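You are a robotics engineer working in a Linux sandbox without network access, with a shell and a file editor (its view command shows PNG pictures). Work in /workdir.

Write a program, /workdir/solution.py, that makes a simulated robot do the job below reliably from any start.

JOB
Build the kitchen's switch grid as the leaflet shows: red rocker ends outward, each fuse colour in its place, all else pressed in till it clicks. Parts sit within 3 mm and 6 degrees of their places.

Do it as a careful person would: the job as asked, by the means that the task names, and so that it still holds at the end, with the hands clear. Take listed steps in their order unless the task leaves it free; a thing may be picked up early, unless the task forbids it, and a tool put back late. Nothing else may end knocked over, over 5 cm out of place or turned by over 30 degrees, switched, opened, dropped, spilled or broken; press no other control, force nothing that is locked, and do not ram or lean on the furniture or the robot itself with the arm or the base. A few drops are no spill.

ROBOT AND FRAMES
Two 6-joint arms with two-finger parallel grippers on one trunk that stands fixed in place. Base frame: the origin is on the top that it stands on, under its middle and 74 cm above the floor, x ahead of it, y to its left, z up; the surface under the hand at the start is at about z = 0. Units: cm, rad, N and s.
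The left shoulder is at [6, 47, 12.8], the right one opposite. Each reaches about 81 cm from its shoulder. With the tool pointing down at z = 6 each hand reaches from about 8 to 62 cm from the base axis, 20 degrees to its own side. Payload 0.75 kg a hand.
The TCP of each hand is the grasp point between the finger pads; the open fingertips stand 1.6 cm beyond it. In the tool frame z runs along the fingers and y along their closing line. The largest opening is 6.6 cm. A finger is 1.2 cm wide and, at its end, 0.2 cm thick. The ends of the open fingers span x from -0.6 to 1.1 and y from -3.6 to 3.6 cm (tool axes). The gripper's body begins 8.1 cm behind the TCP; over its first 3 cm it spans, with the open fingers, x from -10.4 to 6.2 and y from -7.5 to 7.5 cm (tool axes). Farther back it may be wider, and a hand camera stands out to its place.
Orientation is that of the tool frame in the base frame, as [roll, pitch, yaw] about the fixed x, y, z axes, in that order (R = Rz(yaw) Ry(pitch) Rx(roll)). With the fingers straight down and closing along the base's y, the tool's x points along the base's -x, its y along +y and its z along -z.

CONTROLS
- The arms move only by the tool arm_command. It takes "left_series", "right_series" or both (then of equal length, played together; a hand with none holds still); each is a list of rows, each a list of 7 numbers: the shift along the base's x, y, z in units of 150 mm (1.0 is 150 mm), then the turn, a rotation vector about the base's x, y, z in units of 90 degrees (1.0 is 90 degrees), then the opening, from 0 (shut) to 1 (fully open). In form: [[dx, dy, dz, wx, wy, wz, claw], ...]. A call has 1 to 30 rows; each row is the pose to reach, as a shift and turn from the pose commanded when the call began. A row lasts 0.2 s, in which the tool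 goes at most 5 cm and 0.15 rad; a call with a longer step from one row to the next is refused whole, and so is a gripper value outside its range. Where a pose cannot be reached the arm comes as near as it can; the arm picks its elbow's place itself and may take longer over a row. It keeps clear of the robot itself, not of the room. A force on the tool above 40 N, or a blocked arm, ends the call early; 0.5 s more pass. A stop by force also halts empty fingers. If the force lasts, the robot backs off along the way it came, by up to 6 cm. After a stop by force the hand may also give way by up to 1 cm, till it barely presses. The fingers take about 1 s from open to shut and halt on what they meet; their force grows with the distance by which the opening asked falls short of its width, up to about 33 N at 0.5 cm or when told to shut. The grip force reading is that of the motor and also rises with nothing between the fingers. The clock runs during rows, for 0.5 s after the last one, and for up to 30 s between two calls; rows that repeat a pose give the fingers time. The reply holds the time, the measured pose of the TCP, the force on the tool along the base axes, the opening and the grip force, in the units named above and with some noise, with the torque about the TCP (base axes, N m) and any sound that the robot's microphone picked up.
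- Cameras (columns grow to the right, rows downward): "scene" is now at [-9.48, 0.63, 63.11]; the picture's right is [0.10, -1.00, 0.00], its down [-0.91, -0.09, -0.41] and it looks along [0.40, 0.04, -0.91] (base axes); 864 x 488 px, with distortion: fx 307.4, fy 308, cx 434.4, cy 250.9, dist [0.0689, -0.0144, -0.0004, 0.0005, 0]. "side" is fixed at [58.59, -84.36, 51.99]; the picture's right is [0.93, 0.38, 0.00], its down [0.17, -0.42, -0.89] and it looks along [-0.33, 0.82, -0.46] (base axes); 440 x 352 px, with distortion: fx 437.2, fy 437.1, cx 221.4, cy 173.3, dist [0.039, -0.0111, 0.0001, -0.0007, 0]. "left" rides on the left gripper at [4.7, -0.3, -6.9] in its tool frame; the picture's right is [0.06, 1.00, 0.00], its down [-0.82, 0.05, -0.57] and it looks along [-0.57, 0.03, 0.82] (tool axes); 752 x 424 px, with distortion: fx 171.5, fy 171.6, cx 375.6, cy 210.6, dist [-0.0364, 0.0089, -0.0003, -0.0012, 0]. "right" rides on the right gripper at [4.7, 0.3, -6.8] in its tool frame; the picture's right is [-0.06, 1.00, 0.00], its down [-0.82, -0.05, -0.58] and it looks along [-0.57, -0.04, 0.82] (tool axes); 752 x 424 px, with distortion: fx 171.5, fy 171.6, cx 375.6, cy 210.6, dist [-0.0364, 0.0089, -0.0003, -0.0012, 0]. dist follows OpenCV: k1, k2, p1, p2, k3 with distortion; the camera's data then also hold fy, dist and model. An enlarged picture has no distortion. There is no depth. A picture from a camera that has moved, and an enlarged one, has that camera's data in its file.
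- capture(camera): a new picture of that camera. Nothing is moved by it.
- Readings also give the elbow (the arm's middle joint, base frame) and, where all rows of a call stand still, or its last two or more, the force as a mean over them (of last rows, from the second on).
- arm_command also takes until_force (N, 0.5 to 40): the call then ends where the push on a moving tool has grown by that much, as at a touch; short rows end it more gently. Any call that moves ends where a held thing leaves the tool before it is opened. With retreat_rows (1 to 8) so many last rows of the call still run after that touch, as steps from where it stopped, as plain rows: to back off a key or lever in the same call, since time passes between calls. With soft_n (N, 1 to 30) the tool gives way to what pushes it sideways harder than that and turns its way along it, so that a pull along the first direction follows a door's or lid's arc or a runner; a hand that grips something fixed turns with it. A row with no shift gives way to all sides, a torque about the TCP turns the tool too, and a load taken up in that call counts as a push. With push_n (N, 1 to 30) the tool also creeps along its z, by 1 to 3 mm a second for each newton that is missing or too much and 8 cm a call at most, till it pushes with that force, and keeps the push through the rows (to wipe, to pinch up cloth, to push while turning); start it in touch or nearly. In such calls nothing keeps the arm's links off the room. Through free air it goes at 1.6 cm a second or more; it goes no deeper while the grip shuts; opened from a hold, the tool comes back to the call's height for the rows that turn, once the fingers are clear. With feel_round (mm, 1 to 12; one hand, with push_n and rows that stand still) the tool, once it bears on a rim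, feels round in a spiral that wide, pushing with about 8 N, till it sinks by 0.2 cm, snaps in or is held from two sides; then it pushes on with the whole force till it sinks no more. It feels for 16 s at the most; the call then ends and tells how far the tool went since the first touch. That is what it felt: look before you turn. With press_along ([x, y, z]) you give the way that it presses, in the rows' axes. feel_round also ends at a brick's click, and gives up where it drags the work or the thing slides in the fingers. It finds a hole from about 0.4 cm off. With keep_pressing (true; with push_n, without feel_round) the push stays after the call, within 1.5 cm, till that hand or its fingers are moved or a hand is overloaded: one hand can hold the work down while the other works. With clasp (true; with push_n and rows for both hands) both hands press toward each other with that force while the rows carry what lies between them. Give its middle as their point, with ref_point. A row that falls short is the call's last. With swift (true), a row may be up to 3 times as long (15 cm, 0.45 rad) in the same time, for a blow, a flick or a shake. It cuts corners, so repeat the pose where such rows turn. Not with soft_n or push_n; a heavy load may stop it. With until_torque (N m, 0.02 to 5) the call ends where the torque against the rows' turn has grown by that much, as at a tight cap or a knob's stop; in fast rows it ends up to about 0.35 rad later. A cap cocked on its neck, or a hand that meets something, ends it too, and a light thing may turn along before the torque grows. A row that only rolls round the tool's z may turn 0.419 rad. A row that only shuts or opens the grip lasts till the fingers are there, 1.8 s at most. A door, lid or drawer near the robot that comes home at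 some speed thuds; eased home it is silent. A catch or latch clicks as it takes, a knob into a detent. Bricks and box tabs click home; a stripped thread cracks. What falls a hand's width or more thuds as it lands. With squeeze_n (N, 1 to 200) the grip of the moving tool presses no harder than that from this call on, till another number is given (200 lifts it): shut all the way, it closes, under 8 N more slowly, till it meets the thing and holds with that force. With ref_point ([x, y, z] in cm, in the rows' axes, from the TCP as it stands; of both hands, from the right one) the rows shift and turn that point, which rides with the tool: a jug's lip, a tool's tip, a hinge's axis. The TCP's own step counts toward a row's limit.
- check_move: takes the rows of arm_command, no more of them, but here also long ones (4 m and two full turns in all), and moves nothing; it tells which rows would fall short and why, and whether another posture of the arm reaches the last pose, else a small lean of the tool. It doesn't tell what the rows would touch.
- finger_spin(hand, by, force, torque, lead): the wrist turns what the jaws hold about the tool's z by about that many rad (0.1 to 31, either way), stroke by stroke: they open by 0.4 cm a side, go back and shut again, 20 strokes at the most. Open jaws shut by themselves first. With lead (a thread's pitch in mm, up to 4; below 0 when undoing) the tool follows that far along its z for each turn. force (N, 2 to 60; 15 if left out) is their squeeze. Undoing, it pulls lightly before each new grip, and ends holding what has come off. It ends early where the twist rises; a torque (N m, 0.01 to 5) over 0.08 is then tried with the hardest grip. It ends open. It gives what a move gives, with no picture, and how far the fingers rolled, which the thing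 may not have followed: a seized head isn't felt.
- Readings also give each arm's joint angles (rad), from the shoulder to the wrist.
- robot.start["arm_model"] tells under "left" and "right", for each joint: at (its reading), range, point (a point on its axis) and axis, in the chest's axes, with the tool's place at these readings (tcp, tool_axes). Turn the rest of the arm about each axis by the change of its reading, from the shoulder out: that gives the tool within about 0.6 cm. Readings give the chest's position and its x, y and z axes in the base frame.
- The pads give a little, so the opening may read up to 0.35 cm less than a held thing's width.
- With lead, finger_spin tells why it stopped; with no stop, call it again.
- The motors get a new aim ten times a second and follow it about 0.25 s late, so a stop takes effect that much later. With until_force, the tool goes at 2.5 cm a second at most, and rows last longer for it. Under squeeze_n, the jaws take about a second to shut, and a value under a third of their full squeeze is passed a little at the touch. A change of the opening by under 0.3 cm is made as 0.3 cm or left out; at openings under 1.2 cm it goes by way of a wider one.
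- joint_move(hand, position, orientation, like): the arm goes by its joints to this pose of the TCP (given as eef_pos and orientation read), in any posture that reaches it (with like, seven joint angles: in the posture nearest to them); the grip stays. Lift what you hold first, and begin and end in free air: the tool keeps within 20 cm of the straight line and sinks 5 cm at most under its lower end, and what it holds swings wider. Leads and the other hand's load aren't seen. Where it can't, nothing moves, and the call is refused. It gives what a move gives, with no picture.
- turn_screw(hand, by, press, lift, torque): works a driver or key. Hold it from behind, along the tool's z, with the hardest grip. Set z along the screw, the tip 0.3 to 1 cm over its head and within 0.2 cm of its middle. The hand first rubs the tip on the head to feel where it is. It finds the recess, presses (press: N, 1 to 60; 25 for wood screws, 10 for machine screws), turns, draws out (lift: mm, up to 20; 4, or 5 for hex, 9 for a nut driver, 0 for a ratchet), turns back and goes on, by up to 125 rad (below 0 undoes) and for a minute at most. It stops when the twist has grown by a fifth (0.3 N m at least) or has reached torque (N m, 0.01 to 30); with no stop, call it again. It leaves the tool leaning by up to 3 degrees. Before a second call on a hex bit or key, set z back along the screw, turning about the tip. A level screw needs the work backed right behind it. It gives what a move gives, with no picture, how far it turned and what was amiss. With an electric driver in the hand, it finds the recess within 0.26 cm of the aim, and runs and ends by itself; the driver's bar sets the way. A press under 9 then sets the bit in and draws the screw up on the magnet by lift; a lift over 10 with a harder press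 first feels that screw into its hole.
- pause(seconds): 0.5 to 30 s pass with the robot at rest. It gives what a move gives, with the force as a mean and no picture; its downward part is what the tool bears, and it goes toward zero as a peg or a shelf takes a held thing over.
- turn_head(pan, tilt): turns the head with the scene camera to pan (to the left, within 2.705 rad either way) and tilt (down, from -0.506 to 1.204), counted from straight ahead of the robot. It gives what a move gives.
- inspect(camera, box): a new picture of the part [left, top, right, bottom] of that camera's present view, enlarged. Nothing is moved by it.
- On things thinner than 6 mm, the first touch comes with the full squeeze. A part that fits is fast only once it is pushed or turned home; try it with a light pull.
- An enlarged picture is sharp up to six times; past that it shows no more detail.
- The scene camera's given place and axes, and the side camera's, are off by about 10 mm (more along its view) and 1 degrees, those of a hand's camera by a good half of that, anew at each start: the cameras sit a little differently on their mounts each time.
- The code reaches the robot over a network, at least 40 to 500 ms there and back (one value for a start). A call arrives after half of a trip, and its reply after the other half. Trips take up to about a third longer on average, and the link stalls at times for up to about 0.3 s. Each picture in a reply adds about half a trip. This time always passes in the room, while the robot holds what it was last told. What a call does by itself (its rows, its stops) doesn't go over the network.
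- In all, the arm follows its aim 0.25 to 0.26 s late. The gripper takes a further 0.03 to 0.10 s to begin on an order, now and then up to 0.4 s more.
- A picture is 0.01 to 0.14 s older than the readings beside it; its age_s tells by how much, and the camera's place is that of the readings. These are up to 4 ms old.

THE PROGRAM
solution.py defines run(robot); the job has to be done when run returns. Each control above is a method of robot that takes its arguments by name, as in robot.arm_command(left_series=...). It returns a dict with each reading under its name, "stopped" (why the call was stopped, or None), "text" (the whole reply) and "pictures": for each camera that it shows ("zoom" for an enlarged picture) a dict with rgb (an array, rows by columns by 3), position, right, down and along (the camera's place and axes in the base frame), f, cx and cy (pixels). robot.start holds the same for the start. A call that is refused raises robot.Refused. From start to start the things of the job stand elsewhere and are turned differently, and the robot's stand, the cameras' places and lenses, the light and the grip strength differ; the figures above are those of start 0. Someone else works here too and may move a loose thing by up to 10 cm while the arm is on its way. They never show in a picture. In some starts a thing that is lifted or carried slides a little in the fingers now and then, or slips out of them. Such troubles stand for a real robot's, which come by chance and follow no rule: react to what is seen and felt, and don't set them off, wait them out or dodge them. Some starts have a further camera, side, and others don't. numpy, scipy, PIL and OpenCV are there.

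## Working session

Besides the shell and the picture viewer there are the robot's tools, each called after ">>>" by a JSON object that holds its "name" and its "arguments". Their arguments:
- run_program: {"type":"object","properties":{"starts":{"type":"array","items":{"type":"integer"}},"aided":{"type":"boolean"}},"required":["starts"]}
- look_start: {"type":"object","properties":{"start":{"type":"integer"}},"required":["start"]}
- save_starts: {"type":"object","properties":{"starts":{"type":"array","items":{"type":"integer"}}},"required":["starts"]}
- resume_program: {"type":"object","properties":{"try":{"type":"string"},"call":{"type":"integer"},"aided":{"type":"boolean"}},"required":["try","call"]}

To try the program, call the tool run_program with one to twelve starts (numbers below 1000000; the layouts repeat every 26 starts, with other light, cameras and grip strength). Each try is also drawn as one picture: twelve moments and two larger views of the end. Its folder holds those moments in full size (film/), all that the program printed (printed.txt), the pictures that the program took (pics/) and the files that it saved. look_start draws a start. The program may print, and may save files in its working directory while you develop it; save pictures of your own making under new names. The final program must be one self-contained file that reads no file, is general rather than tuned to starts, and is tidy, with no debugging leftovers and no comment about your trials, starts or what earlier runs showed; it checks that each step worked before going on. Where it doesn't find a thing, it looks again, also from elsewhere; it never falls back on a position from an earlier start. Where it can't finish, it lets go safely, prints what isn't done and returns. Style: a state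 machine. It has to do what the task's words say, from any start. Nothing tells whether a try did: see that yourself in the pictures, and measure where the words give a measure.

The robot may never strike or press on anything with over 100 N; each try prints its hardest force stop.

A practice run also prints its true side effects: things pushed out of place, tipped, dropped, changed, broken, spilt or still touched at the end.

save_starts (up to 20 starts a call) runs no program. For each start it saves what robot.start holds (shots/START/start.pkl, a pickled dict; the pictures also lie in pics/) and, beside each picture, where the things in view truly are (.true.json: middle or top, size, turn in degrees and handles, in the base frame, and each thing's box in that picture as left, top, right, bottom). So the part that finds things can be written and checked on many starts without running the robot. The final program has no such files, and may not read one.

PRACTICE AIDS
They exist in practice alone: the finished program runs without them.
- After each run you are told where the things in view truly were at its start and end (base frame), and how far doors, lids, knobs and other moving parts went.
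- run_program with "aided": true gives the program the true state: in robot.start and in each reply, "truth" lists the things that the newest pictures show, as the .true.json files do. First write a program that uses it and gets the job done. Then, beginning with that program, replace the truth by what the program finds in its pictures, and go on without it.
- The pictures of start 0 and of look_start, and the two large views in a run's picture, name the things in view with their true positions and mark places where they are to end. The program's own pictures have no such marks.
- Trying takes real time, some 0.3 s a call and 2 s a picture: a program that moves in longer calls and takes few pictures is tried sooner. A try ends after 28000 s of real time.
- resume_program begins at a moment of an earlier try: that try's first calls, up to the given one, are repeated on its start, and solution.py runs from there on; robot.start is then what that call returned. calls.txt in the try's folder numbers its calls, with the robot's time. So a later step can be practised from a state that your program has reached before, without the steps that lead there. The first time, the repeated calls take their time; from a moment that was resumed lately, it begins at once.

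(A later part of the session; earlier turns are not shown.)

```bash
cd /workdir; cat src/e_chain.py src/f_arm.py
```

```text
# ---------------------------------------------------------------- kinematics

def spin(axis, angles):
    """Rotations about the x, y or z axis (0, 1, 2) for an array of angles."""
    R = np.zeros(np.shape(angles) + (3, 3))
    a, b = (axis + 1) % 3, (axis + 2) % 3
    R[..., axis, axis] = 1
    R[..., a, a] = R[..., b, b] = np.cos(angles)
    R[..., b, a] = np.sin(angles)
    R[..., a, b] = -R[..., b, a]
    return R


def poses(positions, R):
    T = np.zeros(np.broadcast_shapes(np.shape(positions)[:-1], R.shape[:-2]) + (4, 4))
    T[..., :3, :3], T[..., :3, 3], T[..., 3, 3] = R, positions, 1
    return T


class Chain:
    """One arm's six joints: waist, shoulder, elbow, forearm roll, wrist and tool roll."""

    AXES = (2, 1, 1, 0, 1, 0)
    TOOL = np.array([-EZ, EY, EX]).T

    def __init__(self, model, chest):
        real = [k for k, axis in enumerate(model['axis']) if np.any(axis)]
        at, limits, points, axes = (np.array(model[key])[real] for key in ('at', 'range', 'point', 'axis'))
        self.shoulder = points[1] + chest
        self.upper, self.fore, self.hand = np.linalg.norm(np.diff([*points[[1, 2, 4]], model['tcp']], axis=0), axis=1)
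        q = self.angles(pose(model['tcp'] + chest, np.array(model['tool_axes']).T))
        signs = np.sign((self.joints(q)[0] * axes).sum(1))
        self.limits = np.sort(q[:, None] + signs[:, None] * (limits - at[:, None]), axis=1)

    def joints(self, q):
        """Each joint's axis and a point on it, and the tool's pose."""
        R, point, axes, points = np.eye(3), self.shoulder, [], []
        for angle, axis, length in zip(q, self.AXES, (0, self.upper, self.fore, 0, self.hand, 0)):
            R = R @ spin(axis, angle)
            axes.append(R[:, axis])
            points.append(point)
            point = point + length * R[:, 0]
        return np.array(axes), np.array(points), pose(point, R @ self.TOOL)

    def tool(self, q):
        return self.joints(q)[2]

    def jacobian(self, q, point):
        """How each joint nudges a frame that rides with the tool at this point."""
        axes, points, _ = self.joints(q)
        return np.vstack([np.cross(axes, point - points).T, axes.T])

    def levers(self, q):
        """How far each joint lifts the hand's weight, in units of 30 cm per rad."""
        return self.jacobian(q, apply(self.tool(q), (-2, 0, -12)))[2] / 30

    def angles(self, T):
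        """The joint angles for tool poses; the elbow is straight where they are out of reach."""
        x, y, z = np.moveaxis(T[..., :3, 3] - self.hand * T[..., :3, 2] - self.shoulder, -1, 0)
        waist, far = np.arctan2(y, x), np.sqrt(x * x + y * y + z * z)
        elbow = np.arccos(np.clip((far ** 2 - self.upper ** 2 - self.fore ** 2) / (2 * self.upper * self.fore), -1, 1))
        shoulder = -np.arctan2(z, np.hypot(x, y)) - np.arctan2(self.fore * np.sin(elbow), self.upper + self.fore * np.cos(elbow))
        M = spin(1, -shoulder - elbow) @ spin(2, -waist) @ T[..., :3, :3] @ self.TOOL.T
        return np.stack([waist, shoulder, elbow, np.arctan2(M[..., 1, 0], -M[..., 2, 0]),
                         np.arccos(np.clip(M[..., 0, 0], -1, 1)), np.arctan2(M[..., 0, 1], M[..., 0, 2])], -1)


# ---------------------------------------------------------------- one arm with its camera

class Trouble(Exception):
    """A step did not work out."""


def camera_pose(picture):
    axes = np.array([picture['right'], picture['down'], picture['along']]).T
    return pose(picture['position'], Rotation.from_matrix(axes).as_matrix())


def enlarge(robot, camera, whole, direction, f):
    """An enlarged picture of about this focal length, centred on a direction in the camera's axes."""
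    size = np.array(whole['rgb'].shape[1::-1])
    half = size / 2 * min(whole['f'] / f, 1)
    middle = np.clip(whole['f'] * direction[:2] / max(direction[2], 0.1) + (whole['cx'], whole['cy']), half, size - half)
    return robot.inspect(camera=camera, box=[int(v) for v in (*(middle - half), *(middle + half))])['pictures']['zoom']


class Calibration:
    """A Kalman filter from joint readings to the true pose of the finger tips.

    It holds the joints' offsets, their yield under the hand's weight, their play, and nudges of base and tip."""

    TIP = pose((0.35, 0, 1.6))
    SPREAD = np.array([[0.02, 0.015, 0.015, 0.04, 0.04, 0.04], [1e-4, 0.006, 0.006, 0.012, 0.012, 1e-4],
                       [0.002, 0.002, 0.002, 0.004, 0.004, 0.004], [1.5, 1.5, 0.2, 0.003, 0.003, 0.003],
                       [0.25, 0.1, 0.15, 0.012, 0.012, 0.012]])
    NOISE = np.array([0.02, 0.02, 0.02, 0.0015, 0.0015, 0.0015])

    def __init__(self, chain):
        self.chain = chain
        self.values = np.zeros((5, 6))
        self.covariance = np.diag(self.SPREAD.ravel() ** 2)

    def offsets(self, q):
        return self.values[0] + self.values[1] * self.chain.levers(q) + self.values[2]

    def tip(self, q):
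        return nudged(np.eye(4), self.values[3]) @ self.chain.tool(q + self.offsets(q)) @ nudged(self.TIP, self.values[4])

    def rough_angles(self, tips):
        tools = inv(nudged(np.eye(4), self.values[3])) @ tips @ inv(nudged(self.TIP, self.values[4]))
        return self.chain.angles(tools) - self.values[0]

    def angles(self, tip):
        q = self.rough_angles(tip)
        return q + self.values[0] - self.offsets(q)

    def travelled(self, angle):
        """What was learnt about the play fades as the joints turn."""
        kept = np.ones((5, 6))
        kept[2] = np.exp(-0.05 - angle / 0.6)
        self.values *= kept
        kept = kept.ravel()
        self.covariance = self.covariance * np.outer(kept, kept) + np.diag((1 - kept ** 2) * self.SPREAD.ravel() ** 2)
        self.covariance[[18, 19], [18, 19]] += angle * 0.015 ** 2

    def slopes(self, q, point):
        tip = self.tip(q)
        J = self.chain.jacobian(q + self.offsets(q), point - self.values[3, :3])
        base, hand = (np.block([[R, np.cross(R.T, point - origin).T], [np.zeros((3, 3)), R]])
                      for R, origin in ((np.eye(3), self.values[3, :3]), (tip[:3, :3], tip[:3, 3])))
        return np.hstack([J, J * self.chain.levers(q), J, base, hand])

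    def doubt(self, q, point):
        H = self.slopes(q, point)
        return H @ self.covariance @ H.T

    def learn(self, q, mount, seen, information):
        """Takes in where a picture shows the camera to be."""
        information = information - information @ np.linalg.solve(information + np.diag(self.NOISE ** -2), information)
        start = self.values.copy()
        for _ in range(2):
            H = self.slopes(q, seen[:3, 3])
            gain = self.covariance @ H.T @ np.linalg.solve(information @ H @ self.covariance @ H.T + np.eye(6), information)
            miss = offset(seen, self.tip(q) @ mount) + H @ (self.values - start).ravel()
            self.values = start + (gain @ miss).reshape(5, 6)
        self.covariance = self.covariance - gain @ H @ self.covariance
        self.covariance = (self.covariance + self.covariance.T) / 2


class Arm:
    """Moves the finger tips to poses in the world, allowing for the sag, friction and softness of the joints."""

    SAG = np.array([0, -0.007, -0.002, 0, -0.002, 0])
    SAG_BY_LEVER = np.array([0, 0.007, 0.0045, 0.016, 0.026, 0])
    FRICTION = np.array([0.005, 0.0088, 0.0078, 0.0026, 0.002, 0.0045])
    STIFFNESS = np.array([6500, 18500, 19000, 5000, 4500, 900])    # N cm per rad
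    FULL_OPENING = 6.68
    FAST, CALM, SLOW = (8.0, 0.28), (3.0, 0.09), (0.8, 0.04)       # cm and rad a row

    def __init__(self, robot, hand):
        self.robot, self.hand, self.side = robot, hand, 1 if hand == 'left' else -1
        self.chain = Chain(robot.start['arm_model'][hand], np.array(robot.start['chest position']))
        self.calibration = Calibration(self.chain)
        self.read(robot.start)
        self.whole = robot.start['pictures'][hand]
        self.lens = inv(self.chain.tool(self.q)) @ camera_pose(self.whole)
        self.mount = inv(Calibration.TIP) @ self.lens
        self.cast = colour_cast(self.whole['rgb'])
        self.claw, self.held, self.clicked = 1.0, None, False
        self.forget_aim()

    @property
    def tip(self):
        return self.calibration.tip(self.q)

    def read(self, reply):
        R = Rotation.from_euler('xyz', reply[self.hand + '_orientation']).as_matrix()
        self.q = self.chain.angles(pose(reply[self.hand + '_eef_pos'], R))
        self.width, self.force = reply[self.hand + '_grip_width'], np.array(reply[self.hand + '_ft_force'])

    def sag(self, q):
        return self.SAG + self.SAG_BY_LEVER * self.chain.levers(q)

    def yielding(self, q, force):
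        return self.chain.jacobian(q, apply(self.chain.tool(q), Calibration.TIP[:3, 3]))[:3].T @ force / self.STIFFNESS

    def forget_aim(self):
        """The commanded pose is not reported, so it is estimated: here anew, and after each free move better."""
        self.aim = self.q + self.sag(self.q) + self.yielding(self.q, -self.force)
        self.aim_variance = np.full(6, 0.02 ** 2)

    def observe_aim(self, before):
        step = self.q - before
        lag = self.aim - self.q - self.sag(self.q)
        moved = np.abs(step) > 0.004
        miss = lag - np.where(moved, self.FRICTION * np.sign(step), np.clip(lag, -1.2 * self.FRICTION, 1.2 * self.FRICTION))
        self.aim_variance += (0.002 * min(np.abs(step).max(), 1.5)) ** 2 + 1e-7
        gain = np.where(moved | (miss != 0), self.aim_variance / (self.aim_variance + 0.003 ** 2), 0)
        self.aim = self.aim - gain * miss
        self.aim_variance *= 1 - gain

    def can_reach(self, tips, margin=0.0):
        """Which tip poses keep the joints off their limits, the elbow bent, the wrist out of line and the arm off the mast."""
        q = self.calibration.rough_angles(tips)
        inside = (q > self.chain.limits[:, 0] + 0.08 + margin) & (q < self.chain.limits[:, 1] - 0.08 - margin)
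        wrist, mast = (point - self.chain.shoulder[:2] for point in (backed(tips, self.chain.hand + 1.6)[..., :2, 3], MAST.middle[:2]))
        nearest = wrist * np.clip(wrist @ mast / (wrist * wrist).sum(-1), 0, 1)[..., None]
        clear = np.linalg.norm(nearest - mast, axis=-1) > 12 + 20 * margin
        return inside.all(-1) & (q[..., 2] > 0.25 + 2 * margin) & (q[..., 4] > 0.35 + margin) & (np.abs(q[..., 5]) < 2.9 - margin) & clear

    def stretch(self, a, b, pace):
        """Tool poses, one a row, from one set of joint angles to another; on a short way the tool keeps to a straight line."""
        start, end = self.chain.tool(a), self.chain.tool(b)
        distance, angle = gap(start, end)
        for count in itertools.count(max(1, int(distance / pace[0]), int(np.abs(b - a).max() / 0.3))):
            shares = np.arange(count + 1) / count
            shares = shares * shares * (3 - 2 * shares) if pace == self.FAST else shares
            if distance < 22 and angle < (0.1 if pace == self.FAST else 0.5):
                way = [nudged(start, share * offset(end, start)) for share in shares]
            else:
                way = [self.chain.tool(a + share * (b - a)) for share in shares]
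            if (np.array([gap(u, v) for u, v in zip(way, way[1:])]) < 1.45 * np.array(pace)).all():
                return way[1:]

    def move(self, *steps, pace=CALM, force=None, touching=False, hold=0):
        """Goes through steps, each a pose of the tips or an opening in cm; force is the push meant at the poses."""
        rows, aim, q, before = [], self.aim, self.q, self.q
        for step in steps:
            if np.ndim(step):
                goal = self.calibration.angles(step)
                target = goal + self.sag(goal) + self.FRICTION * np.tanh((goal - q) / 0.003)
                target += 0 if force is None else self.yielding(goal, force)
                target = np.where((np.abs(goal - q) < 0.0015) & (np.abs(target - aim) < self.FRICTION), aim, target)
                rows += [(T, self.claw) for T in self.stretch(aim, target, pace)]
                aim, q = target, goal
            else:
                self.claw = min(step / self.FULL_OPENING, 1.0)
                rows.append((self.chain.tool(aim), self.claw))
        rows += rows[-1:] * (hold + (pace == self.FAST))
        try:
            self.play(rows, pace == self.FAST)
        finally:
            self.calibration.travelled(np.abs(self.q - before).max())
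        if force is None and not touching:
            self.observe_aim(before)

    def correct(self, goal):
        """Goes to a pose again after friction has left the tips off it."""
        self.aim_variance += 0.004 ** 2
        self.move(goal)

    def settle(self, goal, tolerance):
        self.move(goal)
        for _ in range(2):
            if gap(self.tip, goal)[0] > tolerance:
                self.correct(goal)

    def command(self, series, **options):
        reply = self.robot.arm_command(**{self.hand + '_series': series}, **options)
        self.read(reply)
        self.clicked |= any(sound in str(reply.get('heard')) for sound in ('snap', 'click'))
        if options.get('feel_round') or any(word in reply['text'] for word in ('heard', 'short', 'stopped')): print('   TEXT', ' | '.join(l for l in reply['text'].split('\n') if not l.startswith(('left', 'right', 'chest', 'head', 'time')))[:300])  # dev
        return reply['stopped']

    def play(self, rows, swift):
        while rows:
            start = self.chain.tool(self.aim)
            steps = [offset(T, start) for T, _ in rows[:30]]
            count = next((k for k, step in enumerate(steps) if np.linalg.norm(step[3:]) > 3.05), len(steps))
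            count = next((k for k in range(1, count) if np.linalg.norm(steps[k][3:] - steps[k - 1][3:]) > 1), count)
            stopped = self.command([[*(step[:3] / 15).tolist(), *(step[3:] / (np.pi / 2)).tolist(), float(claw)]
                                    for step, (_, claw) in zip(steps[:count], rows)], swift=swift)
            self.aim, rows = self.chain.angles(rows[count - 1][0]), rows[count:]
            if stopped:
                self.forget_aim()
                raise Trouble(f'the {self.hand} arm was stopped: {stopped}')

    def feel_round(self, reach_mm, push):
        """Rubs what is held round on a rim till it sinks in."""
        self.command([[0, 0, 0, 0, 0, 0, float(self.claw)]] * 2, feel_round=reach_mm, push_n=push, press_along=[0, 0, -1])
        self.forget_aim()

    def look(self, point=(0, 0, 3), zoom=2.0):
        """A view from the hand's camera, centred on a point in the tip frame."""
        picture = enlarge(self.robot, self.hand, self.whole, apply(inv(self.mount), point), zoom * self.whole['f'])
        self.q = self.chain.angles(camera_pose(picture) @ inv(self.lens))
        if self.cast is None:
            self.cast = colour_cast(picture['rgb'])
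        view = View(picture, self.tip @ self.mount, np.ones(3) if self.cast is None else self.cast)
        view.q = self.q
        return view

    def in_view(self):
        """The fingers and what they hold, as (shape, pose) pairs."""
        held = [] if self.held is None else [(self.held.shape, self.tip @ self.held.T)]
        return [(fingers_shape(round(self.width, 2)), self.tip), *held]

    def find_fingers(self, views):
        """Measures how the camera sits on the hand, from the outline of the open fingers near their ends."""
        shape, spread = Shape(fingers_shape(round(self.width, 2)).solids, 0.06), (3, 3, 3, 0.01, 0.01, 0.012)
        shape.edges = [column[shape.edges[0][:, 2] > -3.6] for column in shape.edges]
        shifts = itertools.product(np.linspace(-1.6, 1.6, 4), np.linspace(-1.8, 1.8, 5), np.linspace(-2, 2, 5))
        starts, found = [pose(shift) for shift in shifts], []
        for view in views:
            view.T = self.mount
        for view in views:
            T = max((Fit(view, [(shape, T)], T, (), (20, 12, 6, 3), spread, 200) for T in starts), key=lambda fit: fit.support).T
            found.append([Fit(other, [(shape, T)], T, (), (3, 2, 2), spread) for other in views])
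            if np.mean([fit.support for fit in found[-1]]) > 0.55:
                break
        fits = max(found, key=lambda fits: sum(fit.support for fit in fits))
        step = np.median([offset(fit.T, np.eye(4)) for fit in fits], axis=0)
        print('fingers', self.hand, step.round(3), [round(float(np.mean([f.support for f in fs])), 2) for fs in found], np.ptp([f.T[:3, 3] for f in fits], axis=0).round(2))  # dev
        if np.mean([fit.support for fit in fits]) < 0.35:
            raise Trouble(f'the {self.hand} camera does not show its fingers')
        self.mount = inv(nudged(np.eye(4), step)) @ self.mount
```

```bash
cd /workdir; cat src/g_world.py
```

```text
# ---------------------------------------------------------------- what is known about the table

class Relief:
    """The height of everything over the table, on a fine grid."""

    STEP, CORNER, SIZE = 0.125, np.array([-20.0, -80.0]), (800, 1280)

    def __init__(self, placed, under=0):
        self.heights = np.zeros(self.SIZE, np.float32)
        solids = [apply(T, solid.corners) for shape, T in placed for solid in shape.solids]
        for corners in sorted(solids, key=lambda c: c[:, 2].max()):
            cells = ((corners[:, :2] - self.CORNER) / self.STEP * 16).astype(np.int32)[:, ::-1].copy()
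            cv2.fillConvexPoly(self.heights, cv2.convexHull(cells), float(corners[:, 2].max()), shift=4)
        self.heights = np.maximum(self.heights, under)
        self.grown = {0: self.heights}

    def at(self, points, margin=0):
        """The greatest height within a margin of the points, or for a negative margin the least."""
        if margin not in self.grown:
            width = 2 * int(round(abs(margin) / self.STEP)) + 1
            kernel = cv2.getStructuringElement(cv2.MORPH_ELLIPSE if width < 16 else cv2.MORPH_RECT, (width, width))
            self.grown[margin] = (cv2.dilate if margin > 0 else cv2.erode)(self.heights, kernel)
        cells = np.clip(((points[..., :2] - self.CORNER) / self.STEP + 0.5).astype(int), 0, np.array(self.SIZE) - 1)
        return self.grown[margin][cells[..., 0], cells[..., 1]]


def resting_grommet(view, point, others, relief):
    """A grommet's outline hardly shows its lean, so each way in which it could rest there is tried."""
    flat = relief.at(point, 1.6) == relief.at(point, -1.6)
    leans = np.radians((48, 62, 90) if flat else (20, 42, 62, 80, 100, 130, 160))
    stances = [np.eye(3), rot(EX * np.pi), *(rot(EZ * k * np.pi / 7) @ rot(EY * angle) for angle in leans for k in range(14))]
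    sightings = []
    for k, R in enumerate(stances):
        T = rested(Thing('grommet', pose(point - R @ SHAPES['grommet'].middle, R)), view.T[:3, 3], relief)
        give = 0.003 if k < 2 else 0.04 if flat else 0.1
        sightings.append(Sighting(view, 'grommet', T, others, 0.5, (0.6, 0.6, 0.01 if flat else 0.08, give, give, 0.15)))
    return max(sightings, key=lambda s: s.cover.gain + 0.03 * s.fit.support * s.fit.count + 0.15 * (lean(s.T) < 0.05))


def alike(thing, T):
    """Of the poses in which a thing looks the same, the one that is turned most like T."""
    if thing.kind == 'grommet' and 0.15 < lean(thing.T) < 3.0:
        T = pose(R=np.array([np.cross(side := unit(np.cross(EZ, thing.T[:3, 2])), thing.T[:3, 2]), side, thing.T[:3, 2]]).T)
    ways = {'switch': 1, 'grommet': 180}.get(thing.kind, 2)
    return max((thing.T @ turn(EZ, 2 * np.pi * k / ways) for k in range(ways)), key=lambda U: (U[:3, :3] * T[:3, :3]).sum())


class World:
    """The things on the table, in the frame of the levelled scene camera."""

    # Height, middle of the search, and the turns that look different from afar.
    LARGE = {'housing': (0, (30, 0), (0, 90)), 'switch board': (0, (32, 27), (-106, -73)),
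             'fuse board': (0, (32, -25), (-106, -73)), 'frame': (2.9, (36, 27), (0, 90)), 'plate': (2.7, (36, -25), (0, 90))}
    TILES = list(itertools.product((17.0, 41.0), (-34.0, 0.0, 34.0)))

    def __init__(self, robot, arms):
        self.robot, self.whole = robot, robot.start['pictures']['scene']
        self.cast = colour_cast(self.whole['rgb'])
        self.large, self.loose, self.steps = {}, [], leaflet()
        self.camera = self.barred = self.backdrop = None
        self.stands, self.misses, self.fumbles = [], [], []
        self.robot_parts = [(ARM_BASE, pose((*arm.chain.shoulder[:2], 0))) for arm in arms] + [(MAST, np.eye(4))]

    @property
    def housing(self):
        return self.large['housing']

    def seats(self, filled):
        return [seat for step in self.steps for seat in step if seat.filled == filled]

    def open_seats(self):
        """The empty seats of the first step that is not finished."""
        return next(filter(None, ([seat for seat in step if not seat.filled] for step in self.steps)), [])

    def seated(self):
        return [Thing(seat.kind, self.housing.T @ seat.poses[0]) for seat in self.seats(True)]

    def landmarks(self):
        return [*self.large.values(), *self.seated()]

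    def remove(self, thing):
        self.loose = [other for other in self.loose if other is not thing]
        self.large = {kind: other for kind, other in self.large.items() if other is not thing}

    def add(self, thing):
        if thing.kind in self.LARGE:
            self.large[thing.kind] = thing
        else:
            self.loose.append(thing)

    def candidates(self):
        """The parts that may go in next; if there is none, one that may have been taken for another kind."""
        kinds = [seat.kind for seat in self.open_seats()]
        parts = [part for part in [*self.loose, *self.large.values()] if part.kind in kinds]
        if not parts:
            parts = [part for part in self.loose if part.kind in kin_of(kinds[0]) and not part.sure][-1:]
            for part in parts:
                part.kind = kinds[0]
        return sorted(parts, key=lambda part: lean(part.T) + 2 * self.missed(part))

    def missed(self, part):
        """How often a close look has not found a part at this one's place."""
        return sum(np.linalg.norm(middle - part.middle) < 1.5 for middle in self.misses)

    def shunned(self, tip):
        """A cost for gripping about where a grip has failed."""
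        return sum(1 + 3 * (gap(tip, T)[1] < 0.2) for T in self.fumbles if np.linalg.norm(tip[:3, 3] - T[:3, 3]) < 1.5)

    def relief(self, without=None):
        things = [thing for thing in [*self.landmarks(), *self.loose] if thing is not without]
        return Relief(things + self.stands + self.robot_parts, self.backdrop)

    def scene_view(self, point=None, f=1150):
        direction = EZ if point is None else apply(inv(self.camera), point)
        picture = enlarge(self.robot, 'scene', self.whole, direction, f)
        if self.camera is None:
            self.camera = camera_pose(picture)
        return View(picture, self.camera, self.cast)

    def find_large(self, view, kind, others=()):
        """The best fit of a large thing near its usual place, turned the way that its key or windows show."""
        height, middle, turns = self.LARGE[kind]
        shape, fits = SHAPES[kind], []
        for guess in find_level_thing(view, [(shape, np.eye(4))], height, np.radians(np.arange(*turns, 4)), np.array(middle), 17)[:2]:
            for quarter in range(1 if 'board' in kind else 4):
                T = guess @ turn(EZ, quarter * np.pi / 2)
                spread = (2, 2, 0.3 if self.large else 2, 0.02, 0.02, 0.1)
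                fit = Fit(view, [(shape, T)], T, others, (12, 8, 5, 3, 2, 2), spread, 600)
                cover = Cover(view, Thing(kind, fit.T), others, 110)
                fits.append((fit.support + 0.3 * (cover.share(GOLD) + cover.share(HOLE)), fit))
        return max(fits, key=lambda entry: entry[0])[1]

    def level_camera(self, sightings):
        """Corrects the scene camera so that the large things, given as (thing, fit) pairs, lie level at their heights."""
        pivot = pose((30, 0, 0))
        information, pull = np.diag([1e6, 1e6, 0.3, 3e3, 3e3, 1e6]), np.zeros(6)
        for thing, fit in sightings:
            flat = level(*fit.T[:2, 3], self.LARGE[thing.kind][0], heading(fit.T))
            weight = np.linalg.inv(np.linalg.inv(fit.information + np.eye(6) * 1e-3)[2:5, 2:5] + np.diag([0.04, 0.003, 0.003]) ** 2)
            H = np.block([[np.eye(3), np.cross(np.eye(3), fit.T[:3, 3] - pivot[:3, 3]).T], [np.zeros((3, 3)), np.eye(3)]])[2:5]
            information, pull = information + H.T @ weight @ H, pull + H.T @ weight @ offset(flat, fit.T)[2:5]
        correction = nudged(pivot, np.linalg.solve(information, pull)) @ inv(pivot)
        self.camera = correction @ self.camera
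        for thing, fit in sightings:
            thing.T = correction @ fit.T

    def lay_flat(self, view, thing):
        T = level(*thing.T[:2, 3], self.LARGE[thing.kind][0], heading(thing.T))
        others = [other for other in self.landmarks() if other is not thing]
        fit = Fit(view, [(thing.shape, T)], T, others, (6, 4, 2, 2), (1, 1, 0.002, 1e-4, 1e-4, 0.1))
        thing.T = fit.T
        return fit.support

    def map_table(self):
        """Finds the boards, housing, frame and plate, and levels the scene camera by them."""
        self.camera, self.large = None, {}
        view = self.scene_view(f=640)
        for kind in self.LARGE:
            view.T = self.camera
            fit = self.find_large(view, kind, self.landmarks())
            if fit.support < 0.15:
                raise Trouble(f'the {kind} is not to be seen')
            self.large[kind] = Thing(kind, fit.T)
            if kind == 'housing':
                self.level_camera([(self.housing, fit)])
        groups = [('switch board', 'frame'), ('housing',), ('fuse board', 'plate')]
        views = [self.scene_view(self.large[group[0]].middle + (2, 0, 0), 1250) for group in groups]
        pairs = [(view, self.large[kind]) for view, group in zip(views, groups) for kind in group]
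        for reaches in ((10, 6, 3, 2), (3, 2)):
            sightings = []
            for view, thing in pairs:
                view.T = self.camera
                others = [other for other in self.landmarks() if other is not thing]
                sightings.append((thing, Fit(view, [thing], thing.T, others, reaches, (1, 1, 1, 0.02, 0.02, 0.05))))
            self.level_camera(sightings)
        for view, thing in pairs:
            view.T = self.camera
            support = self.lay_flat(view, thing)
            print(thing.kind, thing.T[:3, 3].round(2), np.degrees(heading(thing.T)).round(1), round(support, 2))  # dev
        self.stands = [(STAND, raised(self.large[kind].T, -self.LARGE[kind][0])) for kind in ('frame', 'plate')]

    def follow(self, thing):
        """Finds a large thing again, with all that is in it, near where it was; only the housing is sure to be level."""
        standing_level = thing is self.housing
        own = [(part.shape, inv(thing.T) @ part.T) for part in [thing, *(self.seated() if standing_level else [])]]
        others = [other for other in (self.large.values() if standing_level else self.landmarks()) if other is not thing]
        spread = (2, 2, 0.002, 1e-4, 1e-4, 0.1) if standing_level else (2, 2, 2, 0.15, 0.15, 0.1)
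        view = self.scene_view(thing.middle, 1000)

        def fitted(T):
            return Fit(view, [(shape, T @ U) for shape, U in own], T, others, (14, 9, 5, 3, 2, 2), spread, 600)

        def rating(fit):
            cover = Cover(view, Thing(thing.kind, fit.T), others, 110)
            return fit.support + 0.2 * (cover.share(GOLD) + cover.share(HOLE))

        fit = fitted(thing.T)
        if fit.support < 0.38:
            yaws = heading(thing.T) + np.radians(np.arange(-45, 46, 5))
            guesses = [T for height in ((0,) if standing_level else (2.0, 6.0))
                       for T in find_level_thing(view, own, height, yaws, thing.T[:2, 3], 13)[:3]]
            fit = max([fit, *map(fitted, guesses)], key=lambda f: f.support)
            if fit.support < 0.38 and not standing_level:
                leans = [np.r_[0, 0, 0, angle * rot(EZ * k * np.pi / 4) @ EX] for angle in (0.3, 0.6) for k in range(8)]
                fit = max([fit, *(fitted(nudged(T, step)) for T in guesses[::3] for step in leans)], key=lambda f: f.support)
            fit = max([fit, *(fitted(fit.T @ turn(EZ, k * np.pi / 2)) for k in (1, 2, 3))], key=rating)
        print('  follow', thing.kind, offset(fit.T, thing.T).round(2), round(fit.support, 2))  # dev
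        dev_picture(view, [(shape, fit.T @ U) for shape, U in own], others, 'follow')  # dev
        distance, angle = gap(fit.T, thing.T)
        if fit.support > 0.25 and (standing_level or distance + 7 * angle > 0.4):
            thing.T = fit.T
        return fit.support > 0.25

    def map_surroundings(self):
        """Bars what is not table top, and takes what is barred behind the boards as rising steeply."""
        view = self.scene_view(f=400)
        cells = np.stack(np.meshgrid(*(np.arange(n // 4) for n in Relief.SIZE), [0], indexing='ij'), -1)[:, :, 0]
        points = cells * 4 * Relief.STEP + (*Relief.CORNER, 0)
        pixels = view.pixels(points)
        tones = view.tones(view.colours(pixels))
        table = (cv2.blur(np.maximum(likeness(tones, MAT), likeness(tones, WOOD)), (3, 3)) > 0.4) & view.shows(pixels)
        table |= cv2.dilate(cv2.remap(view.painted(self.landmarks()), pixels.astype(np.float32), None, cv2.INTER_NEAREST), None) != MAT
        count, labels = cv2.connectedComponents(table.astype(np.uint8))
        table = labels == 1 + np.bincount(labels.ravel(), minlength=count)[1:].argmax()
        barred = cv2.morphologyEx((~table).astype(np.uint8), cv2.MORPH_OPEN, cv2.getStructuringElement(cv2.MORPH_ELLIPSE, (17, 17)))
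        depth = cv2.distanceTransform(barred, cv2.DIST_L2, 3) * 4 * Relief.STEP
        behind = barred * (points[..., 0] > 40) * (points[..., 1] > -24) * np.clip(2 * depth, 9, 30)
        self.barred, self.backdrop = (np.kron(grid, np.ones((4, 4))).astype(np.float32) for grid in (barred, behind))

    def parts_in(self, view, middle, half, hand=(), thorough=False):
        """Sightings of wanted parts within a rectangle of the table, each set down on what is under it."""
        families = [family for family, (kind, _) in FAMILIES.items() if self.wanted(kin_of(kind))]
        eye, others = view.T[:3, 3], [*self.landmarks(), *hand]
        relief, barred = Relief(self.landmarks()), Relief(self.robot_parts, self.barred)

        def on_table(points):
            return barred.at(points + (points - eye) * points[..., 2:] / (eye[2] - points[..., 2:]), 0.5) == 0

        axes = [np.arange(m - h, m + h, 0.33) for m, h in zip(middle, half)]
        points = np.stack(np.meshgrid(*axes, [0.0]), -1).reshape(-1, 3)
        points[:, 2] = relief.at(points) + 1.3
        sightings = [s for s in find_parts(view, families, points[on_table(points)], others, relief, thorough=thorough)
                     if on_table(s.middle)]
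        grommets = [resting_grommet(view, s.middle, others, relief) for s in distinct([s for s in sightings if s.kind == 'grommet'])]
        sightings = distinct(grommets + [s for s in sightings if s.kind != 'grommet'])
        for sighting in sightings:
            sighting.T = rested(sighting, eye, relief)
            sighting.T = alike(sighting, sighting.T)
        return sightings

    def wanted(self, kinds):
        return sum(seat.kind in kinds for seat in self.seats(False))

    def adopt(self, kept, sightings):
        """Makes the loose parts those kept and the best of the sightings, as many of each kin as are wanted."""
        fresh = [s for s in distinct(sightings) if self.missed(s) < 3 and all(np.linalg.norm(s.middle - part.middle) > 1.2 for part in kept)]
        parts = kept + sorted(fresh, key=lambda s: self.missed(s) + 2 * s.cover.spill - s.quality - s.fit.support)
        self.loose = [part for kinds in KINS for part in [part for part in parts if part.kind in kinds][:self.wanted(kinds)]]
        for s in self.loose:  # dev
            print('  %-10s' % s.kind, s.middle.round(1), 'tilt %3d' % np.degrees(lean(s.T)), 'q%.2f sup%.2f' % (s.quality, s.fit.support) if s in fresh else 'kept')  # dev

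    def survey(self):
        """Finds anew the loose parts that are still wanted."""
        sightings = [s for middle in self.TILES for s in self.parts_in(self.scene_view((*middle, 1), 1350), middle, (13, 18))]
        self.adopt([part for part in self.loose if part.sure], sightings)

    def examine(self, view, part, hand):
        """Corrects a part's pose, and its kind, from a close view; tells whether it is there."""
        others = [*hand, *(thing for thing in [*self.landmarks(), *self.loose] if thing is not part)]
        if part.kind in self.LARGE:
            fit = Fit(view, [part], part.T, others, (16, 10, 6, 3, 2, 2), (0.5, 0.5, 0.3, 0.03, 0.03, 0.05))
            print('    examine', part.kind, 'sup%.2f' % fit.support, (offset(fit.T, part.T) * (10, 10, 10, 57, 57, 57)).round(1))  # dev
            dev_picture(view, [(part.shape, fit.T)], others, 'examine')  # dev
            if fit.support > 0.25:
                part.T = fit.T
            return fit.support > 0.25
        relief = Relief(self.landmarks())
        points = part.middle + np.array(list(itertools.product(*[np.arange(-2.5, 2.6, 0.33)] * 2, [0])))
        known = best_sighting(view, part.kind, [part.T], [], others, relief)
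        best = max([known, *find_parts(view, [family_of(part.kind)], points, others, relief, 1, 4, True)], key=lambda s: s.score)
        best = known if known.score > 0.95 * best.score else best
        best = resting_grommet(view, best.middle, others, relief) if part.kind == 'grommet' else best
        best = identified(view, best, others, part)
        resting = rested(best, view.T[:3, 3], relief)
        print('    examine', best.kind, 'q%.2f sup%.2f spill%.2f tilt %d' % (best.quality, best.fit.support, best.cover.spill, np.degrees(lean(best.T))), best.spread is ON_TABLE, 'rest %.2f' % gap(resting, best.T)[0], (offset(alike(best, part.T), part.T) * (10, 10, 10, 57, 57, 57)).round(1))  # dev
        dev_picture(view, [best], others, 'examine')  # dev
        if best.plausible:
            best.T = resting if gap(resting, best.T)[0] < 0.4 else best.T
            part.kind, part.T, part.sure = best.kind, alike(best, part.T), best.sure
        return best.plausible

    def orient(self, arm, view):
        """Improves an arm's calibration from the landmarks in its camera's view."""
        view.T = arm.calibration.tip(view.q) @ arm.mount
        doubt = arm.calibration.doubt(view.q, view.T[:3, 3]) + np.diag([0.05, 0.05, 0.05, 0.002, 0.002, 0.002]) ** 2
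        blur = view.f * (np.trace(doubt[3:, 3:]) ** 0.5 + np.trace(doubt[:3, :3]) ** 0.5 / view.T[2, 3])
        reach, told = int(np.clip(blur, 6, 24)), view.T
        chance, best = np.random.default_rng(0), None
        for attempt in range(16 if blur > 24 else 3):
            view.T = nudged(told, chance.multivariate_normal(np.zeros(6), doubt) * (attempt > 0))
            others = [*self.loose, *((shape, view.T @ inv(arm.tip @ arm.mount) @ T) for shape, T in arm.in_view())]
            fit = Fit(view, self.landmarks(), view.T, others, (reach, reach * 2 // 3, reach // 3 + 2, 3, 2, 2), np.linalg.inv(9 * doubt), 500)
            if best is None or fit.support > best[0].support:
                best = fit, view.T @ inv(fit.T) @ view.T
            if fit.support > 0.4:
                break
        fit, seen = best
        good = fit.support > 0.25 and fit.count > 80
        print('    orient', arm.hand, 'blur %d tries %d sup %.2f n %d' % (blur, attempt, fit.support, fit.count), (offset(seen, told) * (10, 10, 10, 1e3, 1e3, 1e3)).round(1))  # dev
        if good:
            arm.calibration.learn(view.q, arm.mount, seen, fit.information)
        view.T = arm.calibration.tip(view.q) @ arm.mount
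        return good


def distinct(sightings):
    """The good sightings, without those that lie where a better one does."""
    kept = []
    for sighting in sorted(sightings, key=lambda s: -s.score):
        room = [(sighting.shape.radius + other.shape.radius) * 0.4
                - np.linalg.norm(np.cross(sighting.middle - other.middle, unit(other.middle - other.eye))) for other in kept]
        if sighting.plausible and max(room, default=-1) < 0:
            kept.append(sighting)
    return kept
```

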